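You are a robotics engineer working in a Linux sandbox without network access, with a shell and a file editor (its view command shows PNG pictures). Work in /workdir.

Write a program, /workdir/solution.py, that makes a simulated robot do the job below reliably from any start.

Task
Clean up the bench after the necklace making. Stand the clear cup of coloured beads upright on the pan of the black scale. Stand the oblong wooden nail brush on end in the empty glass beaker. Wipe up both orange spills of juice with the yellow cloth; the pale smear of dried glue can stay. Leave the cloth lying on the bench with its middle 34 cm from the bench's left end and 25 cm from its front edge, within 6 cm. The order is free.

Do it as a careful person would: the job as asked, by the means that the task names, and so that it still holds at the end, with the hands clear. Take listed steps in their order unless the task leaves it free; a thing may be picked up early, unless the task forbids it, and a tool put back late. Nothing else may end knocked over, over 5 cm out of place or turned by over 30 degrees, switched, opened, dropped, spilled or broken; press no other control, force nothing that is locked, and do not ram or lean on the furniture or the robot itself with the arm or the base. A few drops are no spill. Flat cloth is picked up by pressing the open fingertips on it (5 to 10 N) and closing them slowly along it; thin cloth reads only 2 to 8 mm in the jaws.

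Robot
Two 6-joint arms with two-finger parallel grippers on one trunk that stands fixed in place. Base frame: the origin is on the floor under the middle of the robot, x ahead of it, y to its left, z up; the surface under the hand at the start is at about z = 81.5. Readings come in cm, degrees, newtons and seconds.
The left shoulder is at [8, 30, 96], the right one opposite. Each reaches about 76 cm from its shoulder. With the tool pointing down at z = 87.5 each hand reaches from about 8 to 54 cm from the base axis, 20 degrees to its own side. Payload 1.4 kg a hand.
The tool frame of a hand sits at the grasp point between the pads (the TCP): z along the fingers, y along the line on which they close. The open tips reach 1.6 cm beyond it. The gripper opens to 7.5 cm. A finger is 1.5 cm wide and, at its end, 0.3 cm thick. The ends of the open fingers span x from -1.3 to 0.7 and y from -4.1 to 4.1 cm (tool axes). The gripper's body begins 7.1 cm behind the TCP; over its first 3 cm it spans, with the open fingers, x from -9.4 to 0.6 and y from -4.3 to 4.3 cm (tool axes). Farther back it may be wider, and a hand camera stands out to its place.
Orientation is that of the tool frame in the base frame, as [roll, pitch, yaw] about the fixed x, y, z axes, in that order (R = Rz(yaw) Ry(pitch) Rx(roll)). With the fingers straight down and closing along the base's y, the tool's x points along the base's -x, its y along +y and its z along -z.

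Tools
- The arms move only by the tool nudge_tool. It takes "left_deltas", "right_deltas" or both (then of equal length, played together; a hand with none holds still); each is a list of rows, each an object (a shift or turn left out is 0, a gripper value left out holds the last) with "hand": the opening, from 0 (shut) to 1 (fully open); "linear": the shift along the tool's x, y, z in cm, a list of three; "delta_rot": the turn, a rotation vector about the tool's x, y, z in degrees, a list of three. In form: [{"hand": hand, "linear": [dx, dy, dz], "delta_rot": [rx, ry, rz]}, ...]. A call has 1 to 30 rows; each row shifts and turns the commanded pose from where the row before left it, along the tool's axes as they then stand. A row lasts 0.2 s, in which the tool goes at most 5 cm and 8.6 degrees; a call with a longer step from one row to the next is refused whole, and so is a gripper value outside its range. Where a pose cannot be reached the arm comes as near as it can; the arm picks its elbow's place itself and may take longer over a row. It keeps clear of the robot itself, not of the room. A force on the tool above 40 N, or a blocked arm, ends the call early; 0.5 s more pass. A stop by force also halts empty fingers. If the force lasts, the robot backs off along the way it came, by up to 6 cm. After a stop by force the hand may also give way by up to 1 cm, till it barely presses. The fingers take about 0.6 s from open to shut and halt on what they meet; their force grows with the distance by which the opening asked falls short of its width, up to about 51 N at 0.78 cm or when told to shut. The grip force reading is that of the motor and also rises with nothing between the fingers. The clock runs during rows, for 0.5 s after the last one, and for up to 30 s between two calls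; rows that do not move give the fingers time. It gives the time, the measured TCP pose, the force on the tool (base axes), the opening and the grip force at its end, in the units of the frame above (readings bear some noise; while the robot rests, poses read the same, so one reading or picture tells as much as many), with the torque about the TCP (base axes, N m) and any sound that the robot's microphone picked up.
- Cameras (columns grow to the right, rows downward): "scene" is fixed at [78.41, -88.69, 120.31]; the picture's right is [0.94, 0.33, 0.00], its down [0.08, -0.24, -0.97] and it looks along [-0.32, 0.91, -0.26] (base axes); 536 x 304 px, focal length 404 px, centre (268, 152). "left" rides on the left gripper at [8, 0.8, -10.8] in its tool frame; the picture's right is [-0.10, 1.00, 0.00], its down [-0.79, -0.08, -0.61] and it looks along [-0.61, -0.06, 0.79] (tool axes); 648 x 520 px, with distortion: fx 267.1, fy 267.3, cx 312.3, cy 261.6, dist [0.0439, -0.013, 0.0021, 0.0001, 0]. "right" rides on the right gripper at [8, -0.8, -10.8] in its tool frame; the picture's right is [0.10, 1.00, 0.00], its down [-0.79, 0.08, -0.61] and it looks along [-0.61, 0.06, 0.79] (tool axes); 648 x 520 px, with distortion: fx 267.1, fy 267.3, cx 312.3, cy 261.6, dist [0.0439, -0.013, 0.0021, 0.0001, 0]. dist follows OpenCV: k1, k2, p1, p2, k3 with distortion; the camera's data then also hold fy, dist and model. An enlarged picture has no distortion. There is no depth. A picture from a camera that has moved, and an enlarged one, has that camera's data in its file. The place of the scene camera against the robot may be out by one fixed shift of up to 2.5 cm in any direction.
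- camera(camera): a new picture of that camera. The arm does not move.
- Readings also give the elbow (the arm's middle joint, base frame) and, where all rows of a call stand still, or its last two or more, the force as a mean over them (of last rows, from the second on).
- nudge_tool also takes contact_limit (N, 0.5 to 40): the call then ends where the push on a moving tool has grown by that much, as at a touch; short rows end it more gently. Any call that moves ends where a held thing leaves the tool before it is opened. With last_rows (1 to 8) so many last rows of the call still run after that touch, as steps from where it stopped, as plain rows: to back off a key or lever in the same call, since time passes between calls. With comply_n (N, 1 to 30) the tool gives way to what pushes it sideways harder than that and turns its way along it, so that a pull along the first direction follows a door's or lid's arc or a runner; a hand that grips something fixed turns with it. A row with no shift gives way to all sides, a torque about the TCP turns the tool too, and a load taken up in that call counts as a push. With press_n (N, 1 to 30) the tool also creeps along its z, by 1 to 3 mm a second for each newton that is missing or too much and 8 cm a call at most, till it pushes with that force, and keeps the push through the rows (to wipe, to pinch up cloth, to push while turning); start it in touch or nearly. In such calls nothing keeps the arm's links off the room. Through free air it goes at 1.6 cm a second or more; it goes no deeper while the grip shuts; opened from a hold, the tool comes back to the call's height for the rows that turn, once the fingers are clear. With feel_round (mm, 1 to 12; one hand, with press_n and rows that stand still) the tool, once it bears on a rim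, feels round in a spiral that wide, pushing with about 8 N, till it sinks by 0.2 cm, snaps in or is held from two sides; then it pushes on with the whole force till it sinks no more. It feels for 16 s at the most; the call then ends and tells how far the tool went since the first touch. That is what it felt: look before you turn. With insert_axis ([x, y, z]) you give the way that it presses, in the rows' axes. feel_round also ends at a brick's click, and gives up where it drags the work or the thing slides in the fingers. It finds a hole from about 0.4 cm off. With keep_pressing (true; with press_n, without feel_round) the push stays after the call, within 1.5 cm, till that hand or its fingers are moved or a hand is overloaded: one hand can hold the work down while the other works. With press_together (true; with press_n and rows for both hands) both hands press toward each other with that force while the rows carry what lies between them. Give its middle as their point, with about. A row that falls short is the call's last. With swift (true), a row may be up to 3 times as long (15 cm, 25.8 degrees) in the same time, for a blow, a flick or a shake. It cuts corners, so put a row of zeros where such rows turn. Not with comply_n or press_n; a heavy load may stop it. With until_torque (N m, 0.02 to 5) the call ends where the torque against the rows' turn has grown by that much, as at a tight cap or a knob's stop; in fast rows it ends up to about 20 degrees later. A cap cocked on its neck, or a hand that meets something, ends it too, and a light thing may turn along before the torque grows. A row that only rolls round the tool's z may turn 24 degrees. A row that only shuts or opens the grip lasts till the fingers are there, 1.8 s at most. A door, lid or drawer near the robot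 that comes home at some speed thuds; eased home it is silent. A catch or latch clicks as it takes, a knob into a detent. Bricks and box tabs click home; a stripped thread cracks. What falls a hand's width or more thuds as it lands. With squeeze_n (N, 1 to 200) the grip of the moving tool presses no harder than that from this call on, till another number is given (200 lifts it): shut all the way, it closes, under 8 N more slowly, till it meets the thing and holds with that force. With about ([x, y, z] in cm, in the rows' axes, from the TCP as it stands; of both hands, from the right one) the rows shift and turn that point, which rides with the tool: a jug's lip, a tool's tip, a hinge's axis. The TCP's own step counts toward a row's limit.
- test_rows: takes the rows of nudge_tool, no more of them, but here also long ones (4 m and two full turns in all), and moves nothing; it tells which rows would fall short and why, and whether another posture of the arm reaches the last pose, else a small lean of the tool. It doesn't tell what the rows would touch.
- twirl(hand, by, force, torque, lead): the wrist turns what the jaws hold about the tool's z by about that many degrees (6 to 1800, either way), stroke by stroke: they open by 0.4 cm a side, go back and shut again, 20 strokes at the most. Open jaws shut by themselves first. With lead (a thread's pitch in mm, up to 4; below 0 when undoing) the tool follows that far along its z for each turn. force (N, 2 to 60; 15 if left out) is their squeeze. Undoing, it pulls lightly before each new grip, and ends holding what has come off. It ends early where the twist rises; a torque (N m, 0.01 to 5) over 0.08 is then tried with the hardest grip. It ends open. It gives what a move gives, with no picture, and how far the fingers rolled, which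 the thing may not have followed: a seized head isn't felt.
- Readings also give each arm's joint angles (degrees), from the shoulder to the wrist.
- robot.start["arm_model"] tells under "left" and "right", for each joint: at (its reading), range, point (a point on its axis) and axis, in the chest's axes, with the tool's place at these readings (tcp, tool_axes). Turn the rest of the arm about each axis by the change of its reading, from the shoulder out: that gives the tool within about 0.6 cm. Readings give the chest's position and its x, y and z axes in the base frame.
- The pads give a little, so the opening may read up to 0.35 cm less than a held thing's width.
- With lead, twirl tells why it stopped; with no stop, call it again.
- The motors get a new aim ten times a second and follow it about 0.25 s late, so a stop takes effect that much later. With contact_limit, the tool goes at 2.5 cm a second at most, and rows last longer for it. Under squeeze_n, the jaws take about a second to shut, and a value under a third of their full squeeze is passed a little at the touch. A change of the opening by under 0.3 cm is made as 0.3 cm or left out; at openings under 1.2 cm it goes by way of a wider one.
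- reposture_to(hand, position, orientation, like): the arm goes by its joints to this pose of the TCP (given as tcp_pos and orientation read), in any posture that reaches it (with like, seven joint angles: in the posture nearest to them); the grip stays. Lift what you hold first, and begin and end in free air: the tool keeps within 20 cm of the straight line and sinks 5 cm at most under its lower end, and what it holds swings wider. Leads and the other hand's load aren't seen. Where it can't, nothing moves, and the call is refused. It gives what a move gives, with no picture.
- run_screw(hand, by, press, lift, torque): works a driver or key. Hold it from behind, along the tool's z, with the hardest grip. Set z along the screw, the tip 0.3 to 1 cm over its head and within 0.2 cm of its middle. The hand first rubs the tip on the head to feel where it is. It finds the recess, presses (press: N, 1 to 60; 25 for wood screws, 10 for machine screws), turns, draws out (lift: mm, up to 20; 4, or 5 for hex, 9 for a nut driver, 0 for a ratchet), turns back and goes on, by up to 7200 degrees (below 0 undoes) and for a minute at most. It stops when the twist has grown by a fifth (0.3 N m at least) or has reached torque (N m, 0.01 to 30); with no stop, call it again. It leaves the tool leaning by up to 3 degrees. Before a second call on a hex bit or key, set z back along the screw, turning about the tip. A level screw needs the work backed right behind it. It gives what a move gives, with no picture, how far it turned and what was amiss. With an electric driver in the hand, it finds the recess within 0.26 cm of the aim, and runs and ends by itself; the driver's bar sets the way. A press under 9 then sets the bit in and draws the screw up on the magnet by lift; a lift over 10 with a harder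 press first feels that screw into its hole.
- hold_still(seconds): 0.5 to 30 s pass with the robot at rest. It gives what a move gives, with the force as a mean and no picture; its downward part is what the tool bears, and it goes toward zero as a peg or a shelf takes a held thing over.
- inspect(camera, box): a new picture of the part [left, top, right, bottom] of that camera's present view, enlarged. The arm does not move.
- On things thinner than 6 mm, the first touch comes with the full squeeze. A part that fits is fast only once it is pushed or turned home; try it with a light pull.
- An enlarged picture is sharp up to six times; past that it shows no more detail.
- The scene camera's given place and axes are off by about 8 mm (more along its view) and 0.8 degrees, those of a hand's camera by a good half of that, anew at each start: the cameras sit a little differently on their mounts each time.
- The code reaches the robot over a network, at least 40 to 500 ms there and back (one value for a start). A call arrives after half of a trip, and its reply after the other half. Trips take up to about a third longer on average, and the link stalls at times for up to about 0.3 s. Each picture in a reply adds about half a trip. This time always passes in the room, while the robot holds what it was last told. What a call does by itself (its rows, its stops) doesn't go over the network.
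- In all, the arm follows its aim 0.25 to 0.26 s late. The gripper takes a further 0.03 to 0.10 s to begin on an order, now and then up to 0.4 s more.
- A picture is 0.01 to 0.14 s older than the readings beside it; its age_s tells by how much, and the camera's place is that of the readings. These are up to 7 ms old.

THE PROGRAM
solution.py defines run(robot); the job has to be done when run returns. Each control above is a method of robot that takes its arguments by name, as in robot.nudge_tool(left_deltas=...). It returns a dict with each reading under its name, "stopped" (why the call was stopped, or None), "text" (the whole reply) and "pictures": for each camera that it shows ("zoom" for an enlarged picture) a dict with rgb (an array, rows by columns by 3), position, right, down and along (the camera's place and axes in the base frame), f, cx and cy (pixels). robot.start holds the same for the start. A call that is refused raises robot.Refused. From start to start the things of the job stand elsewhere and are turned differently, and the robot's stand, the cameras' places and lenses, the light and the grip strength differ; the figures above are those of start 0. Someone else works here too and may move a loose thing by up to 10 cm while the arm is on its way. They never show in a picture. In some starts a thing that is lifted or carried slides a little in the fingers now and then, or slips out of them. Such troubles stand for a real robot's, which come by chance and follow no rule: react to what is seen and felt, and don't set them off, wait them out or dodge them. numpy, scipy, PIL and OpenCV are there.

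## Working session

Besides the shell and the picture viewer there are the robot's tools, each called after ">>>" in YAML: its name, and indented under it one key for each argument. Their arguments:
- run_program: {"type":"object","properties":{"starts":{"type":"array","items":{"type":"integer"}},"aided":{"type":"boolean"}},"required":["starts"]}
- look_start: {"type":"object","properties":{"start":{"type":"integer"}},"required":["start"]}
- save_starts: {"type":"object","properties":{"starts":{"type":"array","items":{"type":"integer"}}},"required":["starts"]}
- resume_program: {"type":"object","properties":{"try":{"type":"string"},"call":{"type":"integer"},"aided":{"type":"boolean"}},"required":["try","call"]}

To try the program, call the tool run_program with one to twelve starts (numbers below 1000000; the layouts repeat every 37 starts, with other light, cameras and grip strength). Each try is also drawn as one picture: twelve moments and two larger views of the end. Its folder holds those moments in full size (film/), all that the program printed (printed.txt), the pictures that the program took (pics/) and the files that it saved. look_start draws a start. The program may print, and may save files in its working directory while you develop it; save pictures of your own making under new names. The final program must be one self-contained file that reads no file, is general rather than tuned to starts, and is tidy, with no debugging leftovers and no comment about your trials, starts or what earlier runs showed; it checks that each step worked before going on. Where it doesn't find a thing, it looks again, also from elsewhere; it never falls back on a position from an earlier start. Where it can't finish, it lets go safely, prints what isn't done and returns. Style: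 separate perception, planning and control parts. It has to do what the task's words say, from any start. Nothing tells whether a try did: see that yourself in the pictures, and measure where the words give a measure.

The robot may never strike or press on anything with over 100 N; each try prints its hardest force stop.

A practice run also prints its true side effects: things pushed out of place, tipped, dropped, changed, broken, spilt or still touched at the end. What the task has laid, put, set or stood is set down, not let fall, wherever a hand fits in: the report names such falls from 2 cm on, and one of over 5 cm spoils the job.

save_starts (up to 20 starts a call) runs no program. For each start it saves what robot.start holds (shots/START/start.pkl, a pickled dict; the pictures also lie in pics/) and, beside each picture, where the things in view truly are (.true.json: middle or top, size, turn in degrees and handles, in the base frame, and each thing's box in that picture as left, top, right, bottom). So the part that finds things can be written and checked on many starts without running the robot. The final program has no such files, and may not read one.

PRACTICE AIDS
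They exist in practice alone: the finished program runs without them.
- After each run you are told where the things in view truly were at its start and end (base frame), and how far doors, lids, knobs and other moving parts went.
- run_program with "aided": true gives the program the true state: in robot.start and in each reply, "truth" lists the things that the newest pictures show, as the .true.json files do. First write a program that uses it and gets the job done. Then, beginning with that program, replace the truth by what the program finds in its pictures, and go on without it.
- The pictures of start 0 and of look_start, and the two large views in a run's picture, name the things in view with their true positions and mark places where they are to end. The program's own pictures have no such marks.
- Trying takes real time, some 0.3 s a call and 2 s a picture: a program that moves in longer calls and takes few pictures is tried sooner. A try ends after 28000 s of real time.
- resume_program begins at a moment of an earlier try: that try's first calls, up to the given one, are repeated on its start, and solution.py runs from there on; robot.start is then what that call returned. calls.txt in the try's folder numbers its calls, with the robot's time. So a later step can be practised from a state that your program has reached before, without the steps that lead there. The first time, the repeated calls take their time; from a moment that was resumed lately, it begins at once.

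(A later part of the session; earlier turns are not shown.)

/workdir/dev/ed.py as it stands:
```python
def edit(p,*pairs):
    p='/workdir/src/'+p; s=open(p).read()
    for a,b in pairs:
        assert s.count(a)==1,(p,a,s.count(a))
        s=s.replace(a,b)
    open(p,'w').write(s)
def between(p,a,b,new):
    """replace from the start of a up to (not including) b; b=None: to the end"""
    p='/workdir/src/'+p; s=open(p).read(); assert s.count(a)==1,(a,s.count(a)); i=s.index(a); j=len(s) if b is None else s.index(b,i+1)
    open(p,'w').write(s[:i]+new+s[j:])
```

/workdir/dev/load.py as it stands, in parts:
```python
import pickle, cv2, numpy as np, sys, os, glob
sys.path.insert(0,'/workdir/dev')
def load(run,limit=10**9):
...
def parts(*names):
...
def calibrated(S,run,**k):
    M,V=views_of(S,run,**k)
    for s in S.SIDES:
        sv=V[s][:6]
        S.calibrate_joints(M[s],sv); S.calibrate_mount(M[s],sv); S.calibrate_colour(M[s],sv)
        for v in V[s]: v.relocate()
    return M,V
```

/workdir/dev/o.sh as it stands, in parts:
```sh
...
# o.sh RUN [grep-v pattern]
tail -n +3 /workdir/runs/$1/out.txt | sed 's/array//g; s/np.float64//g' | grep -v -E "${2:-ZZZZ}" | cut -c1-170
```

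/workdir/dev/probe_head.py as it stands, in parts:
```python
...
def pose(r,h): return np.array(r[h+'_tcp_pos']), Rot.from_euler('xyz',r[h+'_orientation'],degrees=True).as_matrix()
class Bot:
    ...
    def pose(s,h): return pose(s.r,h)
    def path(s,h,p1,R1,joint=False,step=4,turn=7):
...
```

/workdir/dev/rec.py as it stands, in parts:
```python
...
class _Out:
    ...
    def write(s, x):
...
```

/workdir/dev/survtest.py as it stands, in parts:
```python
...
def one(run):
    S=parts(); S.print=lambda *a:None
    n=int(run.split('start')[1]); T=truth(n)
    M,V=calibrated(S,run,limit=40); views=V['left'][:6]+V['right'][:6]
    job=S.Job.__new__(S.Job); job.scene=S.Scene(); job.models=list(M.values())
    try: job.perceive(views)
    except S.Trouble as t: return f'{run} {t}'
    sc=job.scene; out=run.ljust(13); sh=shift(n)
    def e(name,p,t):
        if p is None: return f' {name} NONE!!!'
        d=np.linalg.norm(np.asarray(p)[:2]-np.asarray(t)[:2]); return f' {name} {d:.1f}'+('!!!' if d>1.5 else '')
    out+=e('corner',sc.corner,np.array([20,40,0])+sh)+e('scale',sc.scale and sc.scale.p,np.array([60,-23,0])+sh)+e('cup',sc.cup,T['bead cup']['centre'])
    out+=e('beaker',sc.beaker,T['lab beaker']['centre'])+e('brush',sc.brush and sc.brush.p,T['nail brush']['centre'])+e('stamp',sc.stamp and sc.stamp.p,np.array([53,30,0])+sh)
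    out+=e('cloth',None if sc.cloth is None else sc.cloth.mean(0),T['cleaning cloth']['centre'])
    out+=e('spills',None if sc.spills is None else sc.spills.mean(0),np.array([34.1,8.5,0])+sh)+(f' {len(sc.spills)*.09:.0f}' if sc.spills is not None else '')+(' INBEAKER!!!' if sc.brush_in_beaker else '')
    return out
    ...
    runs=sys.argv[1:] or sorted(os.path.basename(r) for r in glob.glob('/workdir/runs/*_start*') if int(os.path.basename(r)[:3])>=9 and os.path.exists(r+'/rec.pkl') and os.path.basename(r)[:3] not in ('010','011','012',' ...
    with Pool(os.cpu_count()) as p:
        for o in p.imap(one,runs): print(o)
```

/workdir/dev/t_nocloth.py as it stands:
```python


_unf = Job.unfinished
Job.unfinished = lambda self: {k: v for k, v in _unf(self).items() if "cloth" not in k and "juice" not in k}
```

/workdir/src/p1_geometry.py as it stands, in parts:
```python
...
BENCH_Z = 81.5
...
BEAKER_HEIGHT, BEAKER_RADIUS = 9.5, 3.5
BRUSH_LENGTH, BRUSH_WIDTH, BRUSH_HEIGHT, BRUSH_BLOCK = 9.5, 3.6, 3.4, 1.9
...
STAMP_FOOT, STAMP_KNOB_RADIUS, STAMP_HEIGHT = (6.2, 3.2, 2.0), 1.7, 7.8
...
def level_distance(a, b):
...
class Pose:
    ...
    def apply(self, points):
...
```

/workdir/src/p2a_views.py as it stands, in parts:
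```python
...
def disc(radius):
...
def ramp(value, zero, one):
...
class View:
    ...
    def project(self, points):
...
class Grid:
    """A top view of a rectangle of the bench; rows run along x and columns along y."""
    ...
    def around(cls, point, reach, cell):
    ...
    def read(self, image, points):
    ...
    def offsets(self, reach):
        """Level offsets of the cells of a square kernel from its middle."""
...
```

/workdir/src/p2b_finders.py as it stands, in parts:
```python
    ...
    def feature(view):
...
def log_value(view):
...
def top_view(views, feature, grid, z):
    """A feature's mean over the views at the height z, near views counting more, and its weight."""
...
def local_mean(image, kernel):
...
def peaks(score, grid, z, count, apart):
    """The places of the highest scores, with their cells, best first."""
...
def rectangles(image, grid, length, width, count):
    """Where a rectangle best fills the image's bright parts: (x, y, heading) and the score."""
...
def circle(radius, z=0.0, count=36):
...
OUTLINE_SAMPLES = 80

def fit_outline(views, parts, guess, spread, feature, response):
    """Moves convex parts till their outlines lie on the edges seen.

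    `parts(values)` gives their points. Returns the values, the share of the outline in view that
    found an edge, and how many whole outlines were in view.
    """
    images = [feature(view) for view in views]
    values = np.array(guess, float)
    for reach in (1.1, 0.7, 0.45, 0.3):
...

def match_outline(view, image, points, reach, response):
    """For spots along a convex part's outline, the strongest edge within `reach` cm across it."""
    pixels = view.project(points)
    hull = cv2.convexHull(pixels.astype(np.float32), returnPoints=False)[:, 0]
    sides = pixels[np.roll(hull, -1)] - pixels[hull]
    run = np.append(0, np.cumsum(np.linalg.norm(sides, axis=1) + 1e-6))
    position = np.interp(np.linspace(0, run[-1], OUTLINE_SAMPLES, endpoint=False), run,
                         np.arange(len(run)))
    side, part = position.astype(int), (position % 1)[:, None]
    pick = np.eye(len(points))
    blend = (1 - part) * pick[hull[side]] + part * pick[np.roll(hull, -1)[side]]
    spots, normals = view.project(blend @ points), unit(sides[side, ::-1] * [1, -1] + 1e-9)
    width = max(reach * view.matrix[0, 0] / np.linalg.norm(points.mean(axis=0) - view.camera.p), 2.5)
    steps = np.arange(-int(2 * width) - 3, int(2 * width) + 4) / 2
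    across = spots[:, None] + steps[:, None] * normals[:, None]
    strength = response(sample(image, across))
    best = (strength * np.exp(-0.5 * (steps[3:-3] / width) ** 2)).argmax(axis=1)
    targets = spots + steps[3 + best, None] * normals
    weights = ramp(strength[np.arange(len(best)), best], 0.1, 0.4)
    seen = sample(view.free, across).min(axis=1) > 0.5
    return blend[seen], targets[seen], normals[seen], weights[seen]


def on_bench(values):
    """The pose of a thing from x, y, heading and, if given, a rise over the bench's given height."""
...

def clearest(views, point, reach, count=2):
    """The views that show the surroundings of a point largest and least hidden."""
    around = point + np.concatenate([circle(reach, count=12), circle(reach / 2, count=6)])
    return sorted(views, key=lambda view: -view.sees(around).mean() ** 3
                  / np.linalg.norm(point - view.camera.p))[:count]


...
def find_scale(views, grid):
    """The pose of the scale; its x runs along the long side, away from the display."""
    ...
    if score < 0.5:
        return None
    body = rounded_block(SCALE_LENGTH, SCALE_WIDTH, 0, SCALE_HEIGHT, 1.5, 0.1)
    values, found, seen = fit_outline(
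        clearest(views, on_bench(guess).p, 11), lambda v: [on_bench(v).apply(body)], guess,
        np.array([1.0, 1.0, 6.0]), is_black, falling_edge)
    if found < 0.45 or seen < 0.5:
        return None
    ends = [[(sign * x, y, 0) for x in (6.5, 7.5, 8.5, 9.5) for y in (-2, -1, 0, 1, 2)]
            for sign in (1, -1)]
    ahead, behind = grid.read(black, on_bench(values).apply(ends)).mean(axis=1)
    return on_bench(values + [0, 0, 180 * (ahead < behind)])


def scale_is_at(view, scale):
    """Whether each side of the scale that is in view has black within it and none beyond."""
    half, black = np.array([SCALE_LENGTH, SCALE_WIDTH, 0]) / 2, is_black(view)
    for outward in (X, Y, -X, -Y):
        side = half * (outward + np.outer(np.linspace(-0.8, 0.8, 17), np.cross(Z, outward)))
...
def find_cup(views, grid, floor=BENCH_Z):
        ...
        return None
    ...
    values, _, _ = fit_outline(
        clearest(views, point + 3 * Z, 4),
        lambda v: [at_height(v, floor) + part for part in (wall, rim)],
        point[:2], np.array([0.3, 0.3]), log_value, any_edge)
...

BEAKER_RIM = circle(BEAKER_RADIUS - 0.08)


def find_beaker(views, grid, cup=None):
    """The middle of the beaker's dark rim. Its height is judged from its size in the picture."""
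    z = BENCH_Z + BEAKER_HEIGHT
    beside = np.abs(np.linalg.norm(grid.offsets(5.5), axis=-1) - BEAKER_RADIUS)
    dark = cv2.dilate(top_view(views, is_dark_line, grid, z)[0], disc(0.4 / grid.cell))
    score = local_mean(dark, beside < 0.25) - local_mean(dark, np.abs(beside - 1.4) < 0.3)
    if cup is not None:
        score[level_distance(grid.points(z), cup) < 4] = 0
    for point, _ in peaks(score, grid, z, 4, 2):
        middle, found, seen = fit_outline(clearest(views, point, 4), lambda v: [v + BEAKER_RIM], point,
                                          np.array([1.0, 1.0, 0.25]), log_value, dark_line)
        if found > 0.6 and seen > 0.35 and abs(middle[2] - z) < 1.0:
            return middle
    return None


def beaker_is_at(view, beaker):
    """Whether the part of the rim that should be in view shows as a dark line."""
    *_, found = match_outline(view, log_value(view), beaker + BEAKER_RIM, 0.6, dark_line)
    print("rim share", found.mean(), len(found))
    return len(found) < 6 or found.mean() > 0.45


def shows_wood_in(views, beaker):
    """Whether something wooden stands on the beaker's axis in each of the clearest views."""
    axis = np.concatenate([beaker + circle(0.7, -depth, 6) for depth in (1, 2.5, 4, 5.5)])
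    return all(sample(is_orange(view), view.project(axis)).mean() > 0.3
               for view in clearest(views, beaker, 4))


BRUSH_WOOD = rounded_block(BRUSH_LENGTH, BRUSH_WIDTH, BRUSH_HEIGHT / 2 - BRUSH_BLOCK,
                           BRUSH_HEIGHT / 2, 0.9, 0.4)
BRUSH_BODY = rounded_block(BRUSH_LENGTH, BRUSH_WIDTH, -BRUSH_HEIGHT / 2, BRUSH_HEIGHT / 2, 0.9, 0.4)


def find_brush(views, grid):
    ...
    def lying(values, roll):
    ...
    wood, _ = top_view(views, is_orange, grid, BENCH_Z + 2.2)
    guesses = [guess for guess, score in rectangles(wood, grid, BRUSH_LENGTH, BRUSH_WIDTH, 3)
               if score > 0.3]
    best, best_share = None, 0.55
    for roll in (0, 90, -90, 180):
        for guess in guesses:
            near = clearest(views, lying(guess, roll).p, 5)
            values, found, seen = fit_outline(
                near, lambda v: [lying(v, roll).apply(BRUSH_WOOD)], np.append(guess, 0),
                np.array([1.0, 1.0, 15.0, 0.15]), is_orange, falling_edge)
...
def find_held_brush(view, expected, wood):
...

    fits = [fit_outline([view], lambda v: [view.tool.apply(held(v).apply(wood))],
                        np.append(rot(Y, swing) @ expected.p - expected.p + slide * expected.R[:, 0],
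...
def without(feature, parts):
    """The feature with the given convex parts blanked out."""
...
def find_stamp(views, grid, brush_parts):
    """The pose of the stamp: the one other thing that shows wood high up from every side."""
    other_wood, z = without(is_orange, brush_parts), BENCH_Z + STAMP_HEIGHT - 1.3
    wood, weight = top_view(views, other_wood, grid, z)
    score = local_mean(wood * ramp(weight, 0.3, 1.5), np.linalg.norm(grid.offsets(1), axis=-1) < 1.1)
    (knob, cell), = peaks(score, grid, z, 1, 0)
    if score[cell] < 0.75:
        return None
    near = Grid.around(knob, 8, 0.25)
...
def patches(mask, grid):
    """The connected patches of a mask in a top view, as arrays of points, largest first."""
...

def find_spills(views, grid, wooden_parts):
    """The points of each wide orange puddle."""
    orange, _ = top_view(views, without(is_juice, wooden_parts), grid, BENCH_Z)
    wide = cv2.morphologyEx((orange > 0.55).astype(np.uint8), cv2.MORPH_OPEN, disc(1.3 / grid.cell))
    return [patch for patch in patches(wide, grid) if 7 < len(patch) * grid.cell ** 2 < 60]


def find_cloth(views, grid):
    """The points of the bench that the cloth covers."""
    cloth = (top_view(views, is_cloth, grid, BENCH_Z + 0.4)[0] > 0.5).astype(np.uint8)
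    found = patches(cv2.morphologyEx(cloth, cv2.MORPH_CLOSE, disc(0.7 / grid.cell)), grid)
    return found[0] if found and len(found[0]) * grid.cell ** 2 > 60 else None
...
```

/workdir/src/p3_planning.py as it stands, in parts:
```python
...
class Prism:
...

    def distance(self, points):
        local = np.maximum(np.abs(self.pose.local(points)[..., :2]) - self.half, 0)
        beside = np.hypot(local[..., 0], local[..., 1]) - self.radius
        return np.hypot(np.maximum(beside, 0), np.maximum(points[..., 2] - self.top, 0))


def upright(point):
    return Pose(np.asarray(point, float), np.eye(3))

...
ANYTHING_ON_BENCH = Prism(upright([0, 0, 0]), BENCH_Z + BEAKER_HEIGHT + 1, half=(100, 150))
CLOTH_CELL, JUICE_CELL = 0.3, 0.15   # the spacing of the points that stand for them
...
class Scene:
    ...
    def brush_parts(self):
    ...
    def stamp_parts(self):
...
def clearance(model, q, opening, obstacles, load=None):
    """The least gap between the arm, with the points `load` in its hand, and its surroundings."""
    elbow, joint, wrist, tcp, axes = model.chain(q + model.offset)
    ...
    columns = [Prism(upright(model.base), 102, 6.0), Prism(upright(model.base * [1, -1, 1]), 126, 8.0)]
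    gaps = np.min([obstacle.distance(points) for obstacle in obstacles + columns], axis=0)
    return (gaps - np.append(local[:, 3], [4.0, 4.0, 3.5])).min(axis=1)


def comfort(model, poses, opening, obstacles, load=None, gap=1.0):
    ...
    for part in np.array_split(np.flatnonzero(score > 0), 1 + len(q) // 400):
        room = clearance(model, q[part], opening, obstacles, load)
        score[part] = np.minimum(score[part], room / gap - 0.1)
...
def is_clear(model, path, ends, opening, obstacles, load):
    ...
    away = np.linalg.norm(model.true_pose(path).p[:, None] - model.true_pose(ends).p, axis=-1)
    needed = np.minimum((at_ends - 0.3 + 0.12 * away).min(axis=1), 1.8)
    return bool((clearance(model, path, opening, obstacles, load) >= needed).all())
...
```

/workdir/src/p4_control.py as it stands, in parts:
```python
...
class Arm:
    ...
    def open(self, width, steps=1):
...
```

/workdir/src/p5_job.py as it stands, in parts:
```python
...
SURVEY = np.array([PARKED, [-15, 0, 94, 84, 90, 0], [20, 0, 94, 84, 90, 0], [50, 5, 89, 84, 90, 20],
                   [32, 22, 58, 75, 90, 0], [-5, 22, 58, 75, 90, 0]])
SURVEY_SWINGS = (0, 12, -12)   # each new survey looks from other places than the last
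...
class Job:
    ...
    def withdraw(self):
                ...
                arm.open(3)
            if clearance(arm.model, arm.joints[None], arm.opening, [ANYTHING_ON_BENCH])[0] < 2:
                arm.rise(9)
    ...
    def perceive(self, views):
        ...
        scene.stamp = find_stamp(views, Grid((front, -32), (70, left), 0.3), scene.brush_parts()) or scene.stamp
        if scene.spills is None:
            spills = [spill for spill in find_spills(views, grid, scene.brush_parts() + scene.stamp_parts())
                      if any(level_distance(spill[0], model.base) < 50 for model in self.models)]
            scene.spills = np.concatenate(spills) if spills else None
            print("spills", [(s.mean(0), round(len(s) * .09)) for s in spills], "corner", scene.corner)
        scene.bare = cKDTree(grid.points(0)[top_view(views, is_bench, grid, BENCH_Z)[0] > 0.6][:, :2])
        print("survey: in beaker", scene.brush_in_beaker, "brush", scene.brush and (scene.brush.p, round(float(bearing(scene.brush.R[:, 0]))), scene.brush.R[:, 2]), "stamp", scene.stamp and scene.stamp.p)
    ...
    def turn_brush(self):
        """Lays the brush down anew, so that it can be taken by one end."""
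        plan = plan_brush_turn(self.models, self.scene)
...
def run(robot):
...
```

View /workdir/view/a.png

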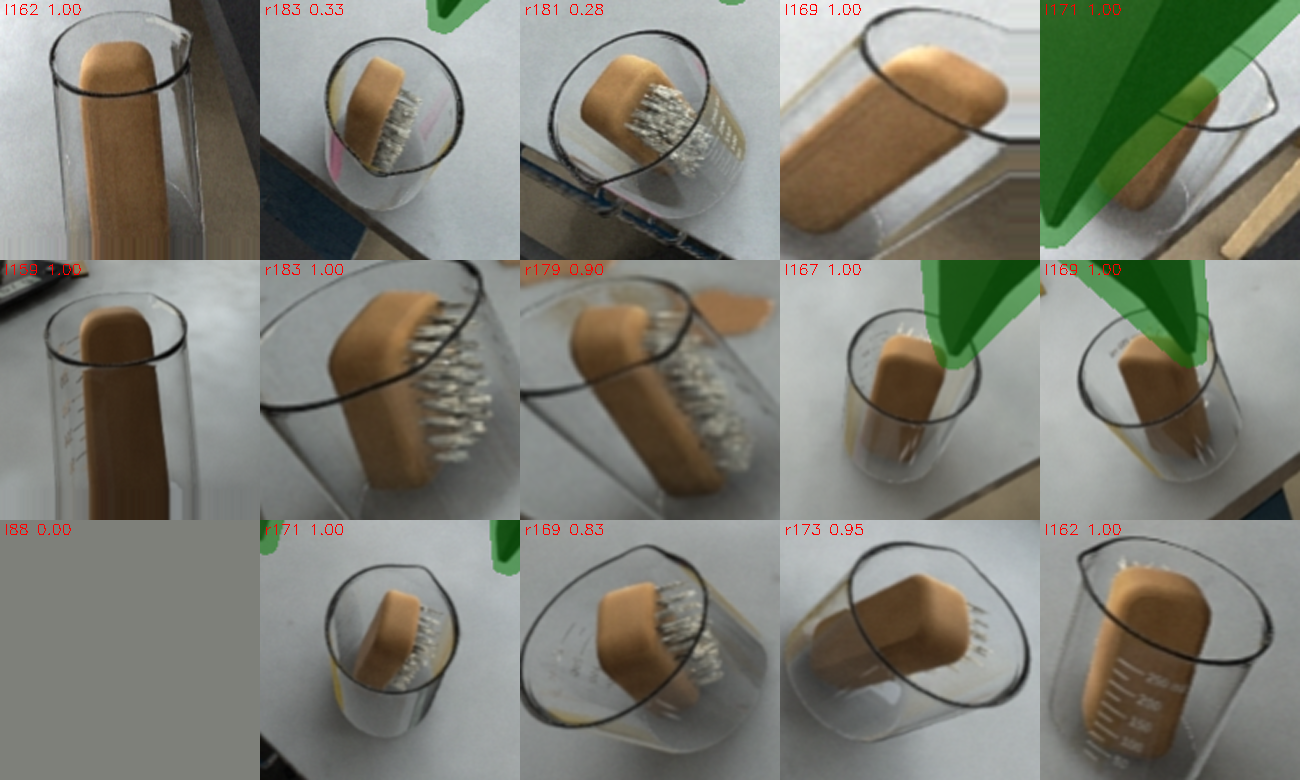

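```bash
cd /workdir; python - <<'EOF'
import sys; sys.path.insert(0,'/workdir/dev')
from ed import *
between('p2b_finders.py','def fit_outline(','def match_outline(','''def fit_outline(view, parts, guess, spread, feature, response):
    """Moves convex parts till their outlines lie on the edges in a picture.

    `parts(values)` gives their points. Returns the values, the share of the outline in view that
    found an edge, and the share of it that was in view.
    """
    image, values = feature(view), np.array(guess, float)
    for reach in (1.1, 0.7, 0.45, 0.3):
        matches = [match_outline(view, image, points, reach, response) for points in parts(values)]
        weights = np.concatenate([match[-1] for match in matches])
        if weights.sum() < 8:
            return values, 0.0, 0.0

        def errors(trial):
            return np.concatenate([np.sum((view.project(blend @ points) - targets) * normals, axis=1)
                                   for points, (blend, targets, normals, _) in zip(parts(trial), matches)])

        noise = 0.6 + 4 * reach
        values = least_squares(lambda trial: np.append(
            weights * np.arcsinh(errors(trial) / noise * 2), (trial - guess) / spread),
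            values, x_scale=spread, max_nfev=8).x
    found = weights * (np.abs(errors(values)) < 2.0)
    return values, found.mean(), len(found) / OUTLINE_SAMPLES / len(matches)


''')
edit('p2b_finders.py',
('def clearest(views, point, reach, count=2):','def clearest(views, point, reach, count=3):'),
('''    values, found, seen = fit_outline(
        clearest(views, on_bench(guess).p, 11), lambda v: [on_bench(v).apply(body)], guess,
        np.array([1.0, 1.0, 6.0]), is_black, falling_edge)
    if found < 0.45 or seen < 0.5:
        return None
    ends = [[(sign * x, y, 0) for x in (6.5, 7.5, 8.5, 9.5) for y in (-2, -1, 0, 1, 2)]
            for sign in (1, -1)]
    ahead, behind = grid.read(black, on_bench(values).apply(ends)).mean(axis=1)
    return on_bench(values + [0, 0, 180 * (ahead < behind)])
''','''    ends = [[(sign * x, y, 0) for x in (6.5, 7.5, 8.5, 9.5) for y in (-2, -1, 0, 1, 2)]
            for sign in (1, -1)]
    for view in clearest(views, on_bench(guess).p, 11):
        values, found, seen = fit_outline(view, lambda v: [on_bench(v).apply(body)], guess,
                                          np.array([1.0, 1.0, 6.0]), is_black, falling_edge)
        if found > 0.45 and seen > 0.5:
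            ahead, behind = grid.read(black, on_bench(values).apply(ends)).mean(axis=1)
            return on_bench(values + [0, 0, 180 * (ahead < behind)])
    return None
'''),
('''        clearest(views, point + 3 * Z, 4),
''','''        clearest(views, point + 3 * Z, 4)[0],
'''),
('BEAKER_RIM = circle(BEAKER_RADIUS - 0.08)','BEAKER_RIM = circle(BEAKER_RADIUS - 0.03)'),
('''        for guess in guesses:
            near = clearest(views, lying(guess, roll).p, 5)
            values, found, seen = fit_outline(
                near, lambda v: [lying(v, roll).apply(BRUSH_WOOD)], np.append(guess, 0),''',
'''        for guess, view in guesses:
            values, found, seen = fit_outline(
                view, lambda v: [lying(v, roll).apply(BRUSH_WOOD)], np.append(guess, 0),'''),
('''    guesses = [guess for guess, score in rectangles(wood, grid, BRUSH_LENGTH, BRUSH_WIDTH, 3)
               if score > 0.3]''','''    guesses = [(guess, view) for guess, score in rectangles(wood, grid, BRUSH_LENGTH, BRUSH_WIDTH, 3)
               if score > 0.3 for view in clearest(views, lying(guess, 0).p, 6, 2)]'''),
('fits = [fit_outline([view], lambda','fits = [fit_outline(view, lambda'),
)
between('p2b_finders.py','def find_beaker(','BRUSH_WOOD =','''def find_beaker(views, grid, cup=None):
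    """The middle of the beaker's dark rim. Its height is judged from its size in the picture."""
    beside = np.abs(np.linalg.norm(grid.offsets(5.5), axis=-1) - BEAKER_RADIUS)
    for z in BENCH_Z + BEAKER_HEIGHT + np.array([0, 1.2, -1.2]):
        dark = cv2.dilate(top_view(views, is_dark_line, grid, z)[0], disc(0.4 / grid.cell))
        score = local_mean(dark, beside < 0.25) - local_mean(dark, np.abs(beside - 1.4) < 0.3)
        if cup is not None:
            score[level_distance(grid.points(z), cup) < 4] = 0
        for point, _ in peaks(score, grid, z, 3, 2):
            for view in clearest(views, point, 4):
                middle, found, seen = fit_outline(view, lambda v: [v + BEAKER_RIM], point,
                                                  np.array([1.0, 1.0, 0.25]), log_value, dark_line)
                if found > 0.52 and seen > 0.6 and np.linalg.norm(middle - point) < 2:
                    return middle
    return None


def beaker_is_at(view, beaker):
    """Whether the part of the rim that should be in view shows as a dark line."""
    *_, found = match_outline(view, log_value(view), beaker + BEAKER_RIM, 0.6, dark_line)
    print("rim share", found.mean(), len(found))
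    return len(found) < 6 or found.mean() > 0.5


def shows_wood_in(views, beaker):
    """Whether the views agree that the end of something wooden stands within the beaker's rim."""
    grid = Grid.around(beaker, BEAKER_RADIUS, 0.2)
    wood, _ = top_view(clearest(views, beaker, 4, 4), is_orange, grid, beaker[2] - 0.8)
    end = local_mean(wood, np.linalg.norm(grid.offsets(0.8), axis=-1) < 0.8)
    print("wood in beaker", end[level_distance(grid.points(0), beaker) < BEAKER_RADIUS - 0.7].max())
    return end[level_distance(grid.points(0), beaker) < BEAKER_RADIUS - 0.7].max() > 0.7


''')
between('p2b_finders.py','def find_spills(','def find_cloth(','''def find_spills(views, grid, wooden_parts):
    """The points of each wide orange puddle. Unlike wood, it blurs in a top view above the bench."""
    low, high = (top_view(views, without(is_juice, wooden_parts), grid, BENCH_Z + z)[0] for z in (0, 2.5))
    flat = local_mean(low ** 3 - high ** 3, np.linalg.norm(grid.offsets(5), axis=-1) < 5)
    wide = cv2.morphologyEx((low > 0.55).astype(np.uint8), cv2.MORPH_OPEN, disc(1.3 / grid.cell))
    print([(patch.mean(0), len(patch) * grid.cell ** 2, round(float(grid.read(flat, patch).mean()), 3)) for patch in patches(wide, grid)])
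    return [patch for patch in patches(wide, grid)
            if 7 < len(patch) * grid.cell ** 2 < 60 and grid.read(flat, patch).mean() > 0]


''')
edit('p3_planning.py',
('''    def distance(self, points):
        local = np.maximum(np.abs(self.pose.local(points)[..., :2]) - self.half, 0)
        beside = np.hypot(local[..., 0], local[..., 1]) - self.radius
        return np.hypot(np.maximum(beside, 0), np.maximum(points[..., 2] - self.top, 0))
''','''    def distance(self, points):
        """Negative for points within it."""
        def from_corner(a, b):
            return np.hypot(np.maximum(a, 0), np.maximum(b, 0)) + np.minimum(np.maximum(a, b), 0)

        local = np.abs(self.pose.local(points)[..., :2]) - self.half
        return from_corner(from_corner(local[..., 0], local[..., 1]) - self.radius, points[..., 2] - self.top)
'''),
('''"""The least gap between the arm, with the points `load` in its hand, and its surroundings."""''','''"""For each posture, the gap from the arm, with the points `load` in its hand, to each obstacle."""'''),
('''    gaps = np.min([obstacle.distance(points) for obstacle in obstacles + columns], axis=0)
    return (gaps - np.append(local[:, 3], [4.0, 4.0, 3.5])).min(axis=1)
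''','''    gaps = np.stack([obstacle.distance(points) for obstacle in obstacles + columns], axis=1)
    return (gaps - np.append(local[:, 3], [4.0, 4.0, 3.5])).min(axis=2)
'''),
('room = clearance(model, q[part], opening, obstacles, load)','room = clearance(model, q[part], opening, obstacles, load).min(axis=1)'),
('(at_ends - 0.3 + 0.12 * away).min(axis=1)','(at_ends - 0.3 + 0.12 * away[..., None]).min(axis=1)'),
)
edit('p5_job.py',
('''                   [32, 22, 58, 75, 90, 0], [-5, 22, 58, 75, 90, 0]])''','''                   [45, 22, 66, 76, 90, 0], [10, 20, 70, 80, 90, 0], [-12, 25, 65, 80, 90, 0],
                   [-28, 20, 70, 80, 90, 30]])'''),
('[ANYTHING_ON_BENCH])[0] < 2','[ANYTHING_ON_BENCH]).min() < 2'))
s=open('/workdir/dev/load.py').read()
s=s.replace("        sv=V[s][:6]\n","        sv=V[s][:nsurvey(run)]\n")
s+="def nsurvey(run): return 5 if run[:3]=='009' else 6 if int(run[:3])<16 else 8\n"
open('/workdir/dev/load.py','w').write(s)
s=open('/workdir/dev/survtest.py').read()
s=s.replace("limit=40); views=V['left'][:6]+V['right'][:6]","limit=45); k=nsurvey(run); views=V['left'][:k]+V['right'][:k]").replace("S.print=lambda *a:None","S.print=print if os.environ.get('V') else lambda *a:None")
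open('/workdir/dev/survtest.py','w').write(s)
EOF
time python dev/survtest.py; V=1 python dev/survtest.py 015_start4 009_start1 | grep -E "^\[|wood" | sed 's/array//g; s/np.float64//g'
```

```text
009_start0    corner 0.3 scale 0.4 cup 0.7 beaker 0.3 brush 0.6 stamp 0.1 cloth 0.1 spills 0.5 35
009_start1    corner 0.3 scale 0.7 cup 0.1 beaker 0.5 brush 0.3 stamp 35.7!!! cloth 0.5 spills 6.6!!! 18
009_start10   corner 0.4 scale 0.6 cup 0.2 beaker 0.1 brush 0.4 stamp 1.0 cloth 0.4 spills 0.3 37
009_start11   corner 0.3 scale 0.7 cup 0.2 beaker 0.3 brush 0.3 stamp 0.4 cloth 0.4 spills 0.2 38
009_start12   corner 0.3 scale 0.7 cup 0.3 beaker 0.1 brush 0.7 stamp 3.0!!! cloth 0.3 spills 0.3 35
009_start16   corner 0.3 scale 0.7 cup 0.3 beaker 0.2 brush 0.4 stamp 0.1 cloth 0.3 spills 0.1 37
009_start17   corner 0.3 scale 0.6 cup 0.1 beaker 0.1 brush 0.7 stamp 0.4 cloth 0.4 spills 0.2 37
009_start2    corner 0.3 scale 0.7 cup 0.2 beaker 0.2 brush 0.3 stamp 0.4 cloth 0.2 spills 0.0 35
009_start23   corner 0.0 scale 0.8 cup 0.4 beaker 0.1 brush 0.4 stamp NONE!!! cloth 0.3 spills 0.3 37
009_start3    corner 0.3 scale 1.0 cup 0.9 beaker 0.3 brush 0.2 stamp 0.2 cloth 0.3 spills 0.3 37
009_start32   corner 0.4 scale 0.7 cup 0.0 beaker 0.2 brush 0.3 stamp 1.1 cloth 0.4 spills 0.1 39
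009_start5    corner 0.3 scale 0.8 cup 0.4 beaker 0.3 brush 0.5 stamp 1.0 cloth 0.4 spills 0.2 37
014_start0    corner 0.6 scale 1.1 cup 0.6 beaker 0.2 brush 1.0 stamp 0.4 cloth 0.2 spills 0.2 37
014_start32   corner 0.4 scale 0.8 cup 0.2 beaker 0.2 brush 0.3 stamp 0.7 cloth 0.1 spills 0.5 38
015_start23   corner 0.4 scale 0.1 cup 0.8 beaker 0.5 brush 0.6 stamp NONE!!! cloth 0.3 spills 0.5 38
015_start27   corner 0.6 scale 1.1 cup 0.3 beaker 0.2 brush 1.4 stamp 0.7 cloth 0.1 spills 0.2 37
015_start32   corner 0.4 scale 0.7 cup 0.2 beaker 0.1 brush 0.4 stamp 0.4 cloth 0.1 spills 0.2 36
015_start4    corner 0.3 scale 0.9 cup 0.5 beaker 0.6 brush 1.2 stamp 0.5 cloth 0.2 spills 0.3 35
wood in beaker 0.009715301
[(([54.32, 61.32, 81.5 ]), 18.63, -0.045), (([34.01, 45.14, 81.5 ]), 18.45, 0.065), (([ 61.71, -53.42,  81.5 ]), 17.099999999999998, 0.027), (([ 63.32, -60.49,  81.5 ]), 16.38, 0.06)]
wood in beaker 0.00202178
[(([34.48,  2.31, 81.5 ]), 17.64, 0.088), (([34.15, 15.1 , 81.5 ]), 17.55, 0.095)]
real	0m47.131s
user	1m31.290s
sys	0m0.940s
```

```bash
cd /workdir; python - <<'EOF'
import sys; sys.path.insert(0,'/workdir/dev')
from ed import *
between('p2b_finders.py','def find_spills(','def find_cloth(','''def find_spills(views, grid):
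    """The points of the two widest orange puddles. Unlike wood, they blur above the bench's level."""
    low, high = (top_view(views, is_juice, grid, BENCH_Z + z)[0] for z in (0, 2.5))
    flat = local_mean(low ** 3 - high ** 3, np.linalg.norm(grid.offsets(5), axis=-1) < 5)
    wide = cv2.morphologyEx((low > 0.55).astype(np.uint8), cv2.MORPH_OPEN, disc(1.3 / grid.cell))
    print("puddles", [(patch.mean(0)[:2], round(len(patch) * grid.cell ** 2), round(float(grid.read(flat, patch).mean()), 3)) for patch in patches(wide, grid)])
    spills = [patch for patch in patches(wide, grid)
              if 7 < len(patch) * grid.cell ** 2 < 60 and grid.read(flat, patch).mean() > 0.02]
    spills.sort(key=lambda patch: -grid.read(flat, patch).mean())
    return np.concatenate(spills[:2]) if len(spills) >= 2 else None


''')
edit('p2b_finders.py',
('''    other_wood, z = without(is_orange, brush_parts), BENCH_Z + STAMP_HEIGHT - 1.3
    wood, weight = top_view(views, other_wood, grid, z)
    score = local_mean(wood * ramp(weight, 0.3, 1.5), np.linalg.norm(grid.offsets(1), axis=-1) < 1.1)
    (knob, cell), = peaks(score, grid, z, 1, 0)
    if score[cell] < 0.75:
''','''    other_wood, z = without(is_orange, brush_parts), BENCH_Z + STAMP_HEIGHT - 1.5
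    score = np.mean([local_mean(top_view(views, other_wood, grid, level)[0],
                                np.linalg.norm(grid.offsets(radius), axis=-1) < radius)
                     for level, radius in ((z, 1.6), (z - 1.5, 1.1), (z - 3, 0.7))], axis=0)
    (knob, cell), = peaks(score, grid, z, 1, 0)
    print("stamp score", knob, score[cell])
    if score[cell] < 0.65:
'''))
between('p5_job.py','        if scene.spills is None:\n            spills','        scene.bare =','''        if scene.spills is None:
            scene.spills = find_spills(views, Grid((front, -62), (58, left), CLOTH_CELL))
''')
EOF
V=1 python dev/survtest.py | grep -E "^puddles|stamp score|corner" | sed 's/array//g; s/np.float64//g' | grep -E -o "^puddles.*|stamp score.*|^0.{12}|stamp [^ s]* .*" | awk '{printf "%s ", $0} /cloth/{print ""}' | cut -c1-260 | tail -n 18
```

```text
stamp score [53.5 60.4 87.8] 0.9833581 puddles [(([50.24, 58.12]), 69, -0.098), (([33.96, 45.11]), 19, 0.1), (([33.96, 32.09]), 18, 0.1)] stamp score [53.2 29.8 87.8] 0.9404591 puddles [(([44.64, 23.23]), 37, -0.04), (([54.81, 29.53]), 24, 0.053), (([33.89, 15
009_start1    stamp 0.6 cloth 0.5 spills 0.3 37 
009_start10   stamp 0.4 cloth 0.4 spills 0.4 37 
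009_start11   stamp 0.3 cloth 0.4 spills 0.3 36 
009_start12   stamp 0.5 cloth 0.3 spills 0.2 36 
009_start16   stamp 0.2 cloth 0.3 spills 0.3 37 
009_start17   stamp 0.3 cloth 0.4 spills 0.2 37 
009_start2    stamp 0.2 cloth 0.2 spills 0.1 36 
009_start23   stamp 0.4 cloth 0.3 spills 0.1 37 
009_start3    stamp 0.8 cloth 0.3 spills 0.3 38 
009_start32   stamp 0.1 cloth 0.4 spills 0.1 38 
009_start5    stamp 0.1 cloth 0.4 spills 0.1 37 
014_start0    stamp 0.9 cloth 0.2 spills 0.2 37 
014_start32   stamp 0.4 cloth 0.1 spills 0.4 38 
015_start23   stamp 1.1 cloth 0.3 spills 0.3 38 
015_start27   stamp 0.6 cloth 0.1 spills 0.1 37 
015_start32   stamp 0.4 cloth 0.1 spills 0.4 37 
015_start4    stamp 0.5 cloth 0.2 spills 0.2 36 
```

```bash
cd /workdir; sed -i 's/    with Pool(os.cpu_count()) as p:/    if os.environ.get("V"):\n        for r in runs: print(one(r))\n        sys.exit()\n    with Pool(os.cpu_count()) as p:/' dev/survtest.py; V=1 python dev/survtest.py | grep -E "^puddles|stamp score" | sed 's/array//g; s/np.float64//g; s/[][()]//g; s/  */ /g; s/stamp score .* 87.8/S/' | paste - - | cut -c1-220
```

```text
S 0.9617336	puddles 48.33, 30.19, 44, -0.043, 54.16, 30.03, 23, 0.152, 34.11, 15.07, 18, 0.103, 34.34, 2.36, 17, 0.081
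S 0.9833581	puddles 50.24, 58.12, 69, -0.098, 33.96, 45.11, 19, 0.1, 33.96, 32.09, 18, 0.1
S 0.9647525	puddles 44.68, 7.43, 32, -0.125, 54.15, 14.71, 20, -0.013, 34.05, 0.31, 19, 0.111, 34.02, -12.89, 18, 0.11
S 0.9404591	puddles 44.64, 23.23, 37, -0.04, 54.81, 29.53, 24, 0.053, 33.89, 15.1 , 19, 0.121, 34.04, 2.12, 18, 0.111
S 0.97305727	puddles 44.19, 31.91, 45, 0.003, 54.29, 29.7 , 22, 0.041, 33.99, 14.82, 19, 0.1, 34. , 1.95, 17, 0.084
S 0.96868163	puddles 46.38, 28.15, 36, -0.044, 54.21, 30.14, 21, 0.079, 34.08, 15.11, 19, 0.113, 34.26, 2.04, 18, 0.1
S 0.93169504	puddles 47.2 , 21.41, 43, -0.024, 54.13, 29.78, 21, 0.07, 33.98, 14.85, 19, 0.12, 34.01, 1.81, 18, 0.096
S 0.9382449	puddles 43.78, 17.44, 48, 0.014, 54.62, 19.33, 24, 0.05, 34.13, -8.06, 18, 0.093, 34.08, 5.01, 18, 0.086
S 0.98441726	puddles 46.02, 51.85, 27, -0.153, 39.02, 40.02, 19, 0.104, 39.04, 27. , 18, 0.106, 55.43, -60.38, 12, -0.003
S 0.947962	puddles 44.69, 15.67, 39, -0.083, 54.6 , 19.77, 22, 0.041, 34.21, 5.13, 20, 0.112, 34.16, -8.07, 18, 0.109
S 0.9655504	puddles 43.62, 11.03, 35, -0.102, 34.07, -0.01, 19, 0.119, 54.07, 14.72, 19, 0.031, 34.05, -12.97, 19, 0.092
S 0.9550776	puddles 43.47, 33.96, 44, 0.036, 54.65, 30.01, 27, 0.048, 33.91, 14.88, 19, 0.112, 34.03, 1.92, 18, 0.104
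S 0.9194873	puddles 50.33, 30.64, 72, 0.037, 34.38, 2.08, 18, 0.125, 34.17, 15.29, 18, 0.13
S 0.93918175	puddles 44.17, 11.49, 28, -0.112, 54.25, 15.06, 21, 0.04, 34.22, 0.25, 19, 0.133, 34.14, -12.83, 18, 0.108
S 0.95463544	puddles 46.45, 53.53, 36, -0.125, 39.08, 40.14, 20, 0.127, 39.08, 27.12, 18, 0.121, 55.63, -60.87, 9, -0.054
S 0.9290509	puddles 47.43, 26.73, 37, -0.085, 54.32, 30.3 , 22, 0.084, 34.23, 1.96, 19, 0.113, 34.13, 15.09, 18, 0.132
S 0.9430643	puddles 44.18, 11.47, 29, -0.112, 54.19, 15.18, 21, 0.046, 34.22, 0.25, 19, 0.132, 34.11, -12.86, 18, 0.111
S 0.952627	puddles 50.99, 30.93, 72, 0.015, 34.47, 2.27, 18, 0.088, 34.16, 15.14, 17, 0.095
```

```bash
cd /workdir; python - <<'EOF'
import sys; sys.path.insert(0,'/workdir/dev')
from ed import *
between('p2b_finders.py','def find_spills(','def find_cloth(','''def find_spills(views, grid, wooden_parts):
    """The points of the two orange puddles. Unlike wood, they blur in a top view above the bench."""
    low, high = (top_view(views, without(is_juice, wooden_parts), grid, BENCH_Z + z)[0] for z in (0, 2.5))
    flat = local_mean(low ** 3 - high ** 3, np.linalg.norm(grid.offsets(5), axis=-1) < 5)
    wide = cv2.morphologyEx((low > 0.55).astype(np.uint8), cv2.MORPH_OPEN, disc(1.3 / grid.cell))
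    spills = sorted((patch for patch in patches(wide, grid) if 7 < len(patch) * grid.cell ** 2 < 45),
                    key=lambda patch: -grid.read(flat, patch).mean())
    print("puddles", [(patch.mean(0)[:2], round(len(patch) * grid.cell ** 2), round(float(grid.read(flat, patch).mean()), 3)) for patch in spills])
    return np.concatenate(spills[:2]) if len(spills) >= 2 else None


''')
edit('p5_job.py',('find_spills(views, Grid((front, -62), (58, left), CLOTH_CELL))','find_spills(views, Grid((front, -62), (58, left), CLOTH_CELL),\n                                       scene.brush_parts() + scene.stamp_parts())'))
edit('p2b_finders.py',('    print("stamp score", knob, score[cell])\n',''),('if score[cell] < 0.65:','if score[cell] < 0.7:'))
EOF
python dev/survtest.py | grep -c '!!!'; python dev/plantest.py 2>&1 | tail -3 | cut -c1-200; cat > dev/sum.py <<'EOF'
"""sum.py NNN : compact log of each run of a batch"""
import sys,glob,re,os
for d in sorted(glob.glob(f'/workdir/runs/{sys.argv[1]}_start*'),key=os.path.getmtime):
    L=open(d+'/out.txt').read().replace('array','').replace('np.float64','').splitlines(); out=[]
    for l in L:
        m=re.match(r'\[(\d+) (\d+)s\] (.*)',l)
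        if not m: continue
        c,t,x=m.groups(); x=re.sub(r'[\[\]()]','',x); x=re.sub(r'\s+',' ',x)
        if re.search(r'Looking again|Planning anew|Not done|Error|not seen|Traceback',x): out.append(f'\n   !{c} {x[:110]}\n    ')
        elif x.startswith('cup grip'): out.append('cg'+x[8:]+';')
        elif x.startswith('rim share'): out.append('rim '+x.split()[2][:4]+';')
        elif x.startswith('wood in'): out.append('wood '+x.split()[3][:4]+';')
        elif x.startswith('brush down'): out.append('bz '+x.split()[-1]+';')
        elif x.startswith('down'): out.append('dn F'+x.split()[-1]+';')
        elif x.startswith('pinched'): out.append('pinch '+x.split()[1]+';')
        elif x.startswith('dragged'): out.append('drag '+x.split()[1]+';')
        elif x.startswith('juice'): out.append('J '+x.split()[1]+' A'+x.split()[-1]+';')
        elif x.startswith('real'): out.append(f'END {t}s '+x)
    print(os.path.basename(d),' '.join(out).replace('\n     \n','\n'))
EOF
python dev/sum.py 015 | head -20; dev/build.sh dev/t_nocloth.py dev
```

```text
0
34 cup r (38,-10 y27 t26)(59,-21 y37 t26) 1.2 off[-0.3 -0. ] brush l 6.2 (44,28 y-269 t-25)(31,-23 y-65 t65) 1.1 legs 2 1.0s
35 cup r (40,-36 y-4 t26)(59,-36 y-33 t26) 1.2 off[-0.3  0. ] TURN l (43,21 y-16 t15)(42,18 y45 t15) 2.4 brush l 6.2 (40,16 y-135 t-25)(35,-18 y-59 t65) 1.1 legs 2 3.3s
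36 cup r (39,-44 y-18 t26)(58,-41 y-28 t26) 1.2 off[-1.2  0.2] brush l 6.2 (44,23 y-266 t-25)(33,-24 y-64 t65) 1.1 legs 2 1.0s
015_start23 
   !28 beaker not seen 12
     cg 0.61 36.5; dn F2.2; 
   !43 Looking again: the beaker was not found.
     dn F3.9; 
   !104 Looking again: the left arm stopped: stopped in row 7 left hand: the held thing left the tool; the commanded p
     rim 1.0; bz 87.84; 
   !186 beaker not seen 12
     END 298s real 449 cpu 28
015_start4 cg 0.46 17.6; dn F1.9; 
   !49 Looking again: the brush was not found.
   !93 beaker not seen 1
   !93 Looking again: the beaker is out of sight.
     dn F0.7; rim 0.88; bz 89.34; 
   !188 Looking again: the brush was not found.
   !214 Looking again: the brush was not found.
   !240 Looking again: the brush was not found.
   !264 Not done: the brush is not in the beaker.
     END 432s real 635 cpu 41
015_start32 cg 0.44 16.7; dn F3.6; 
1857 solution.py
```

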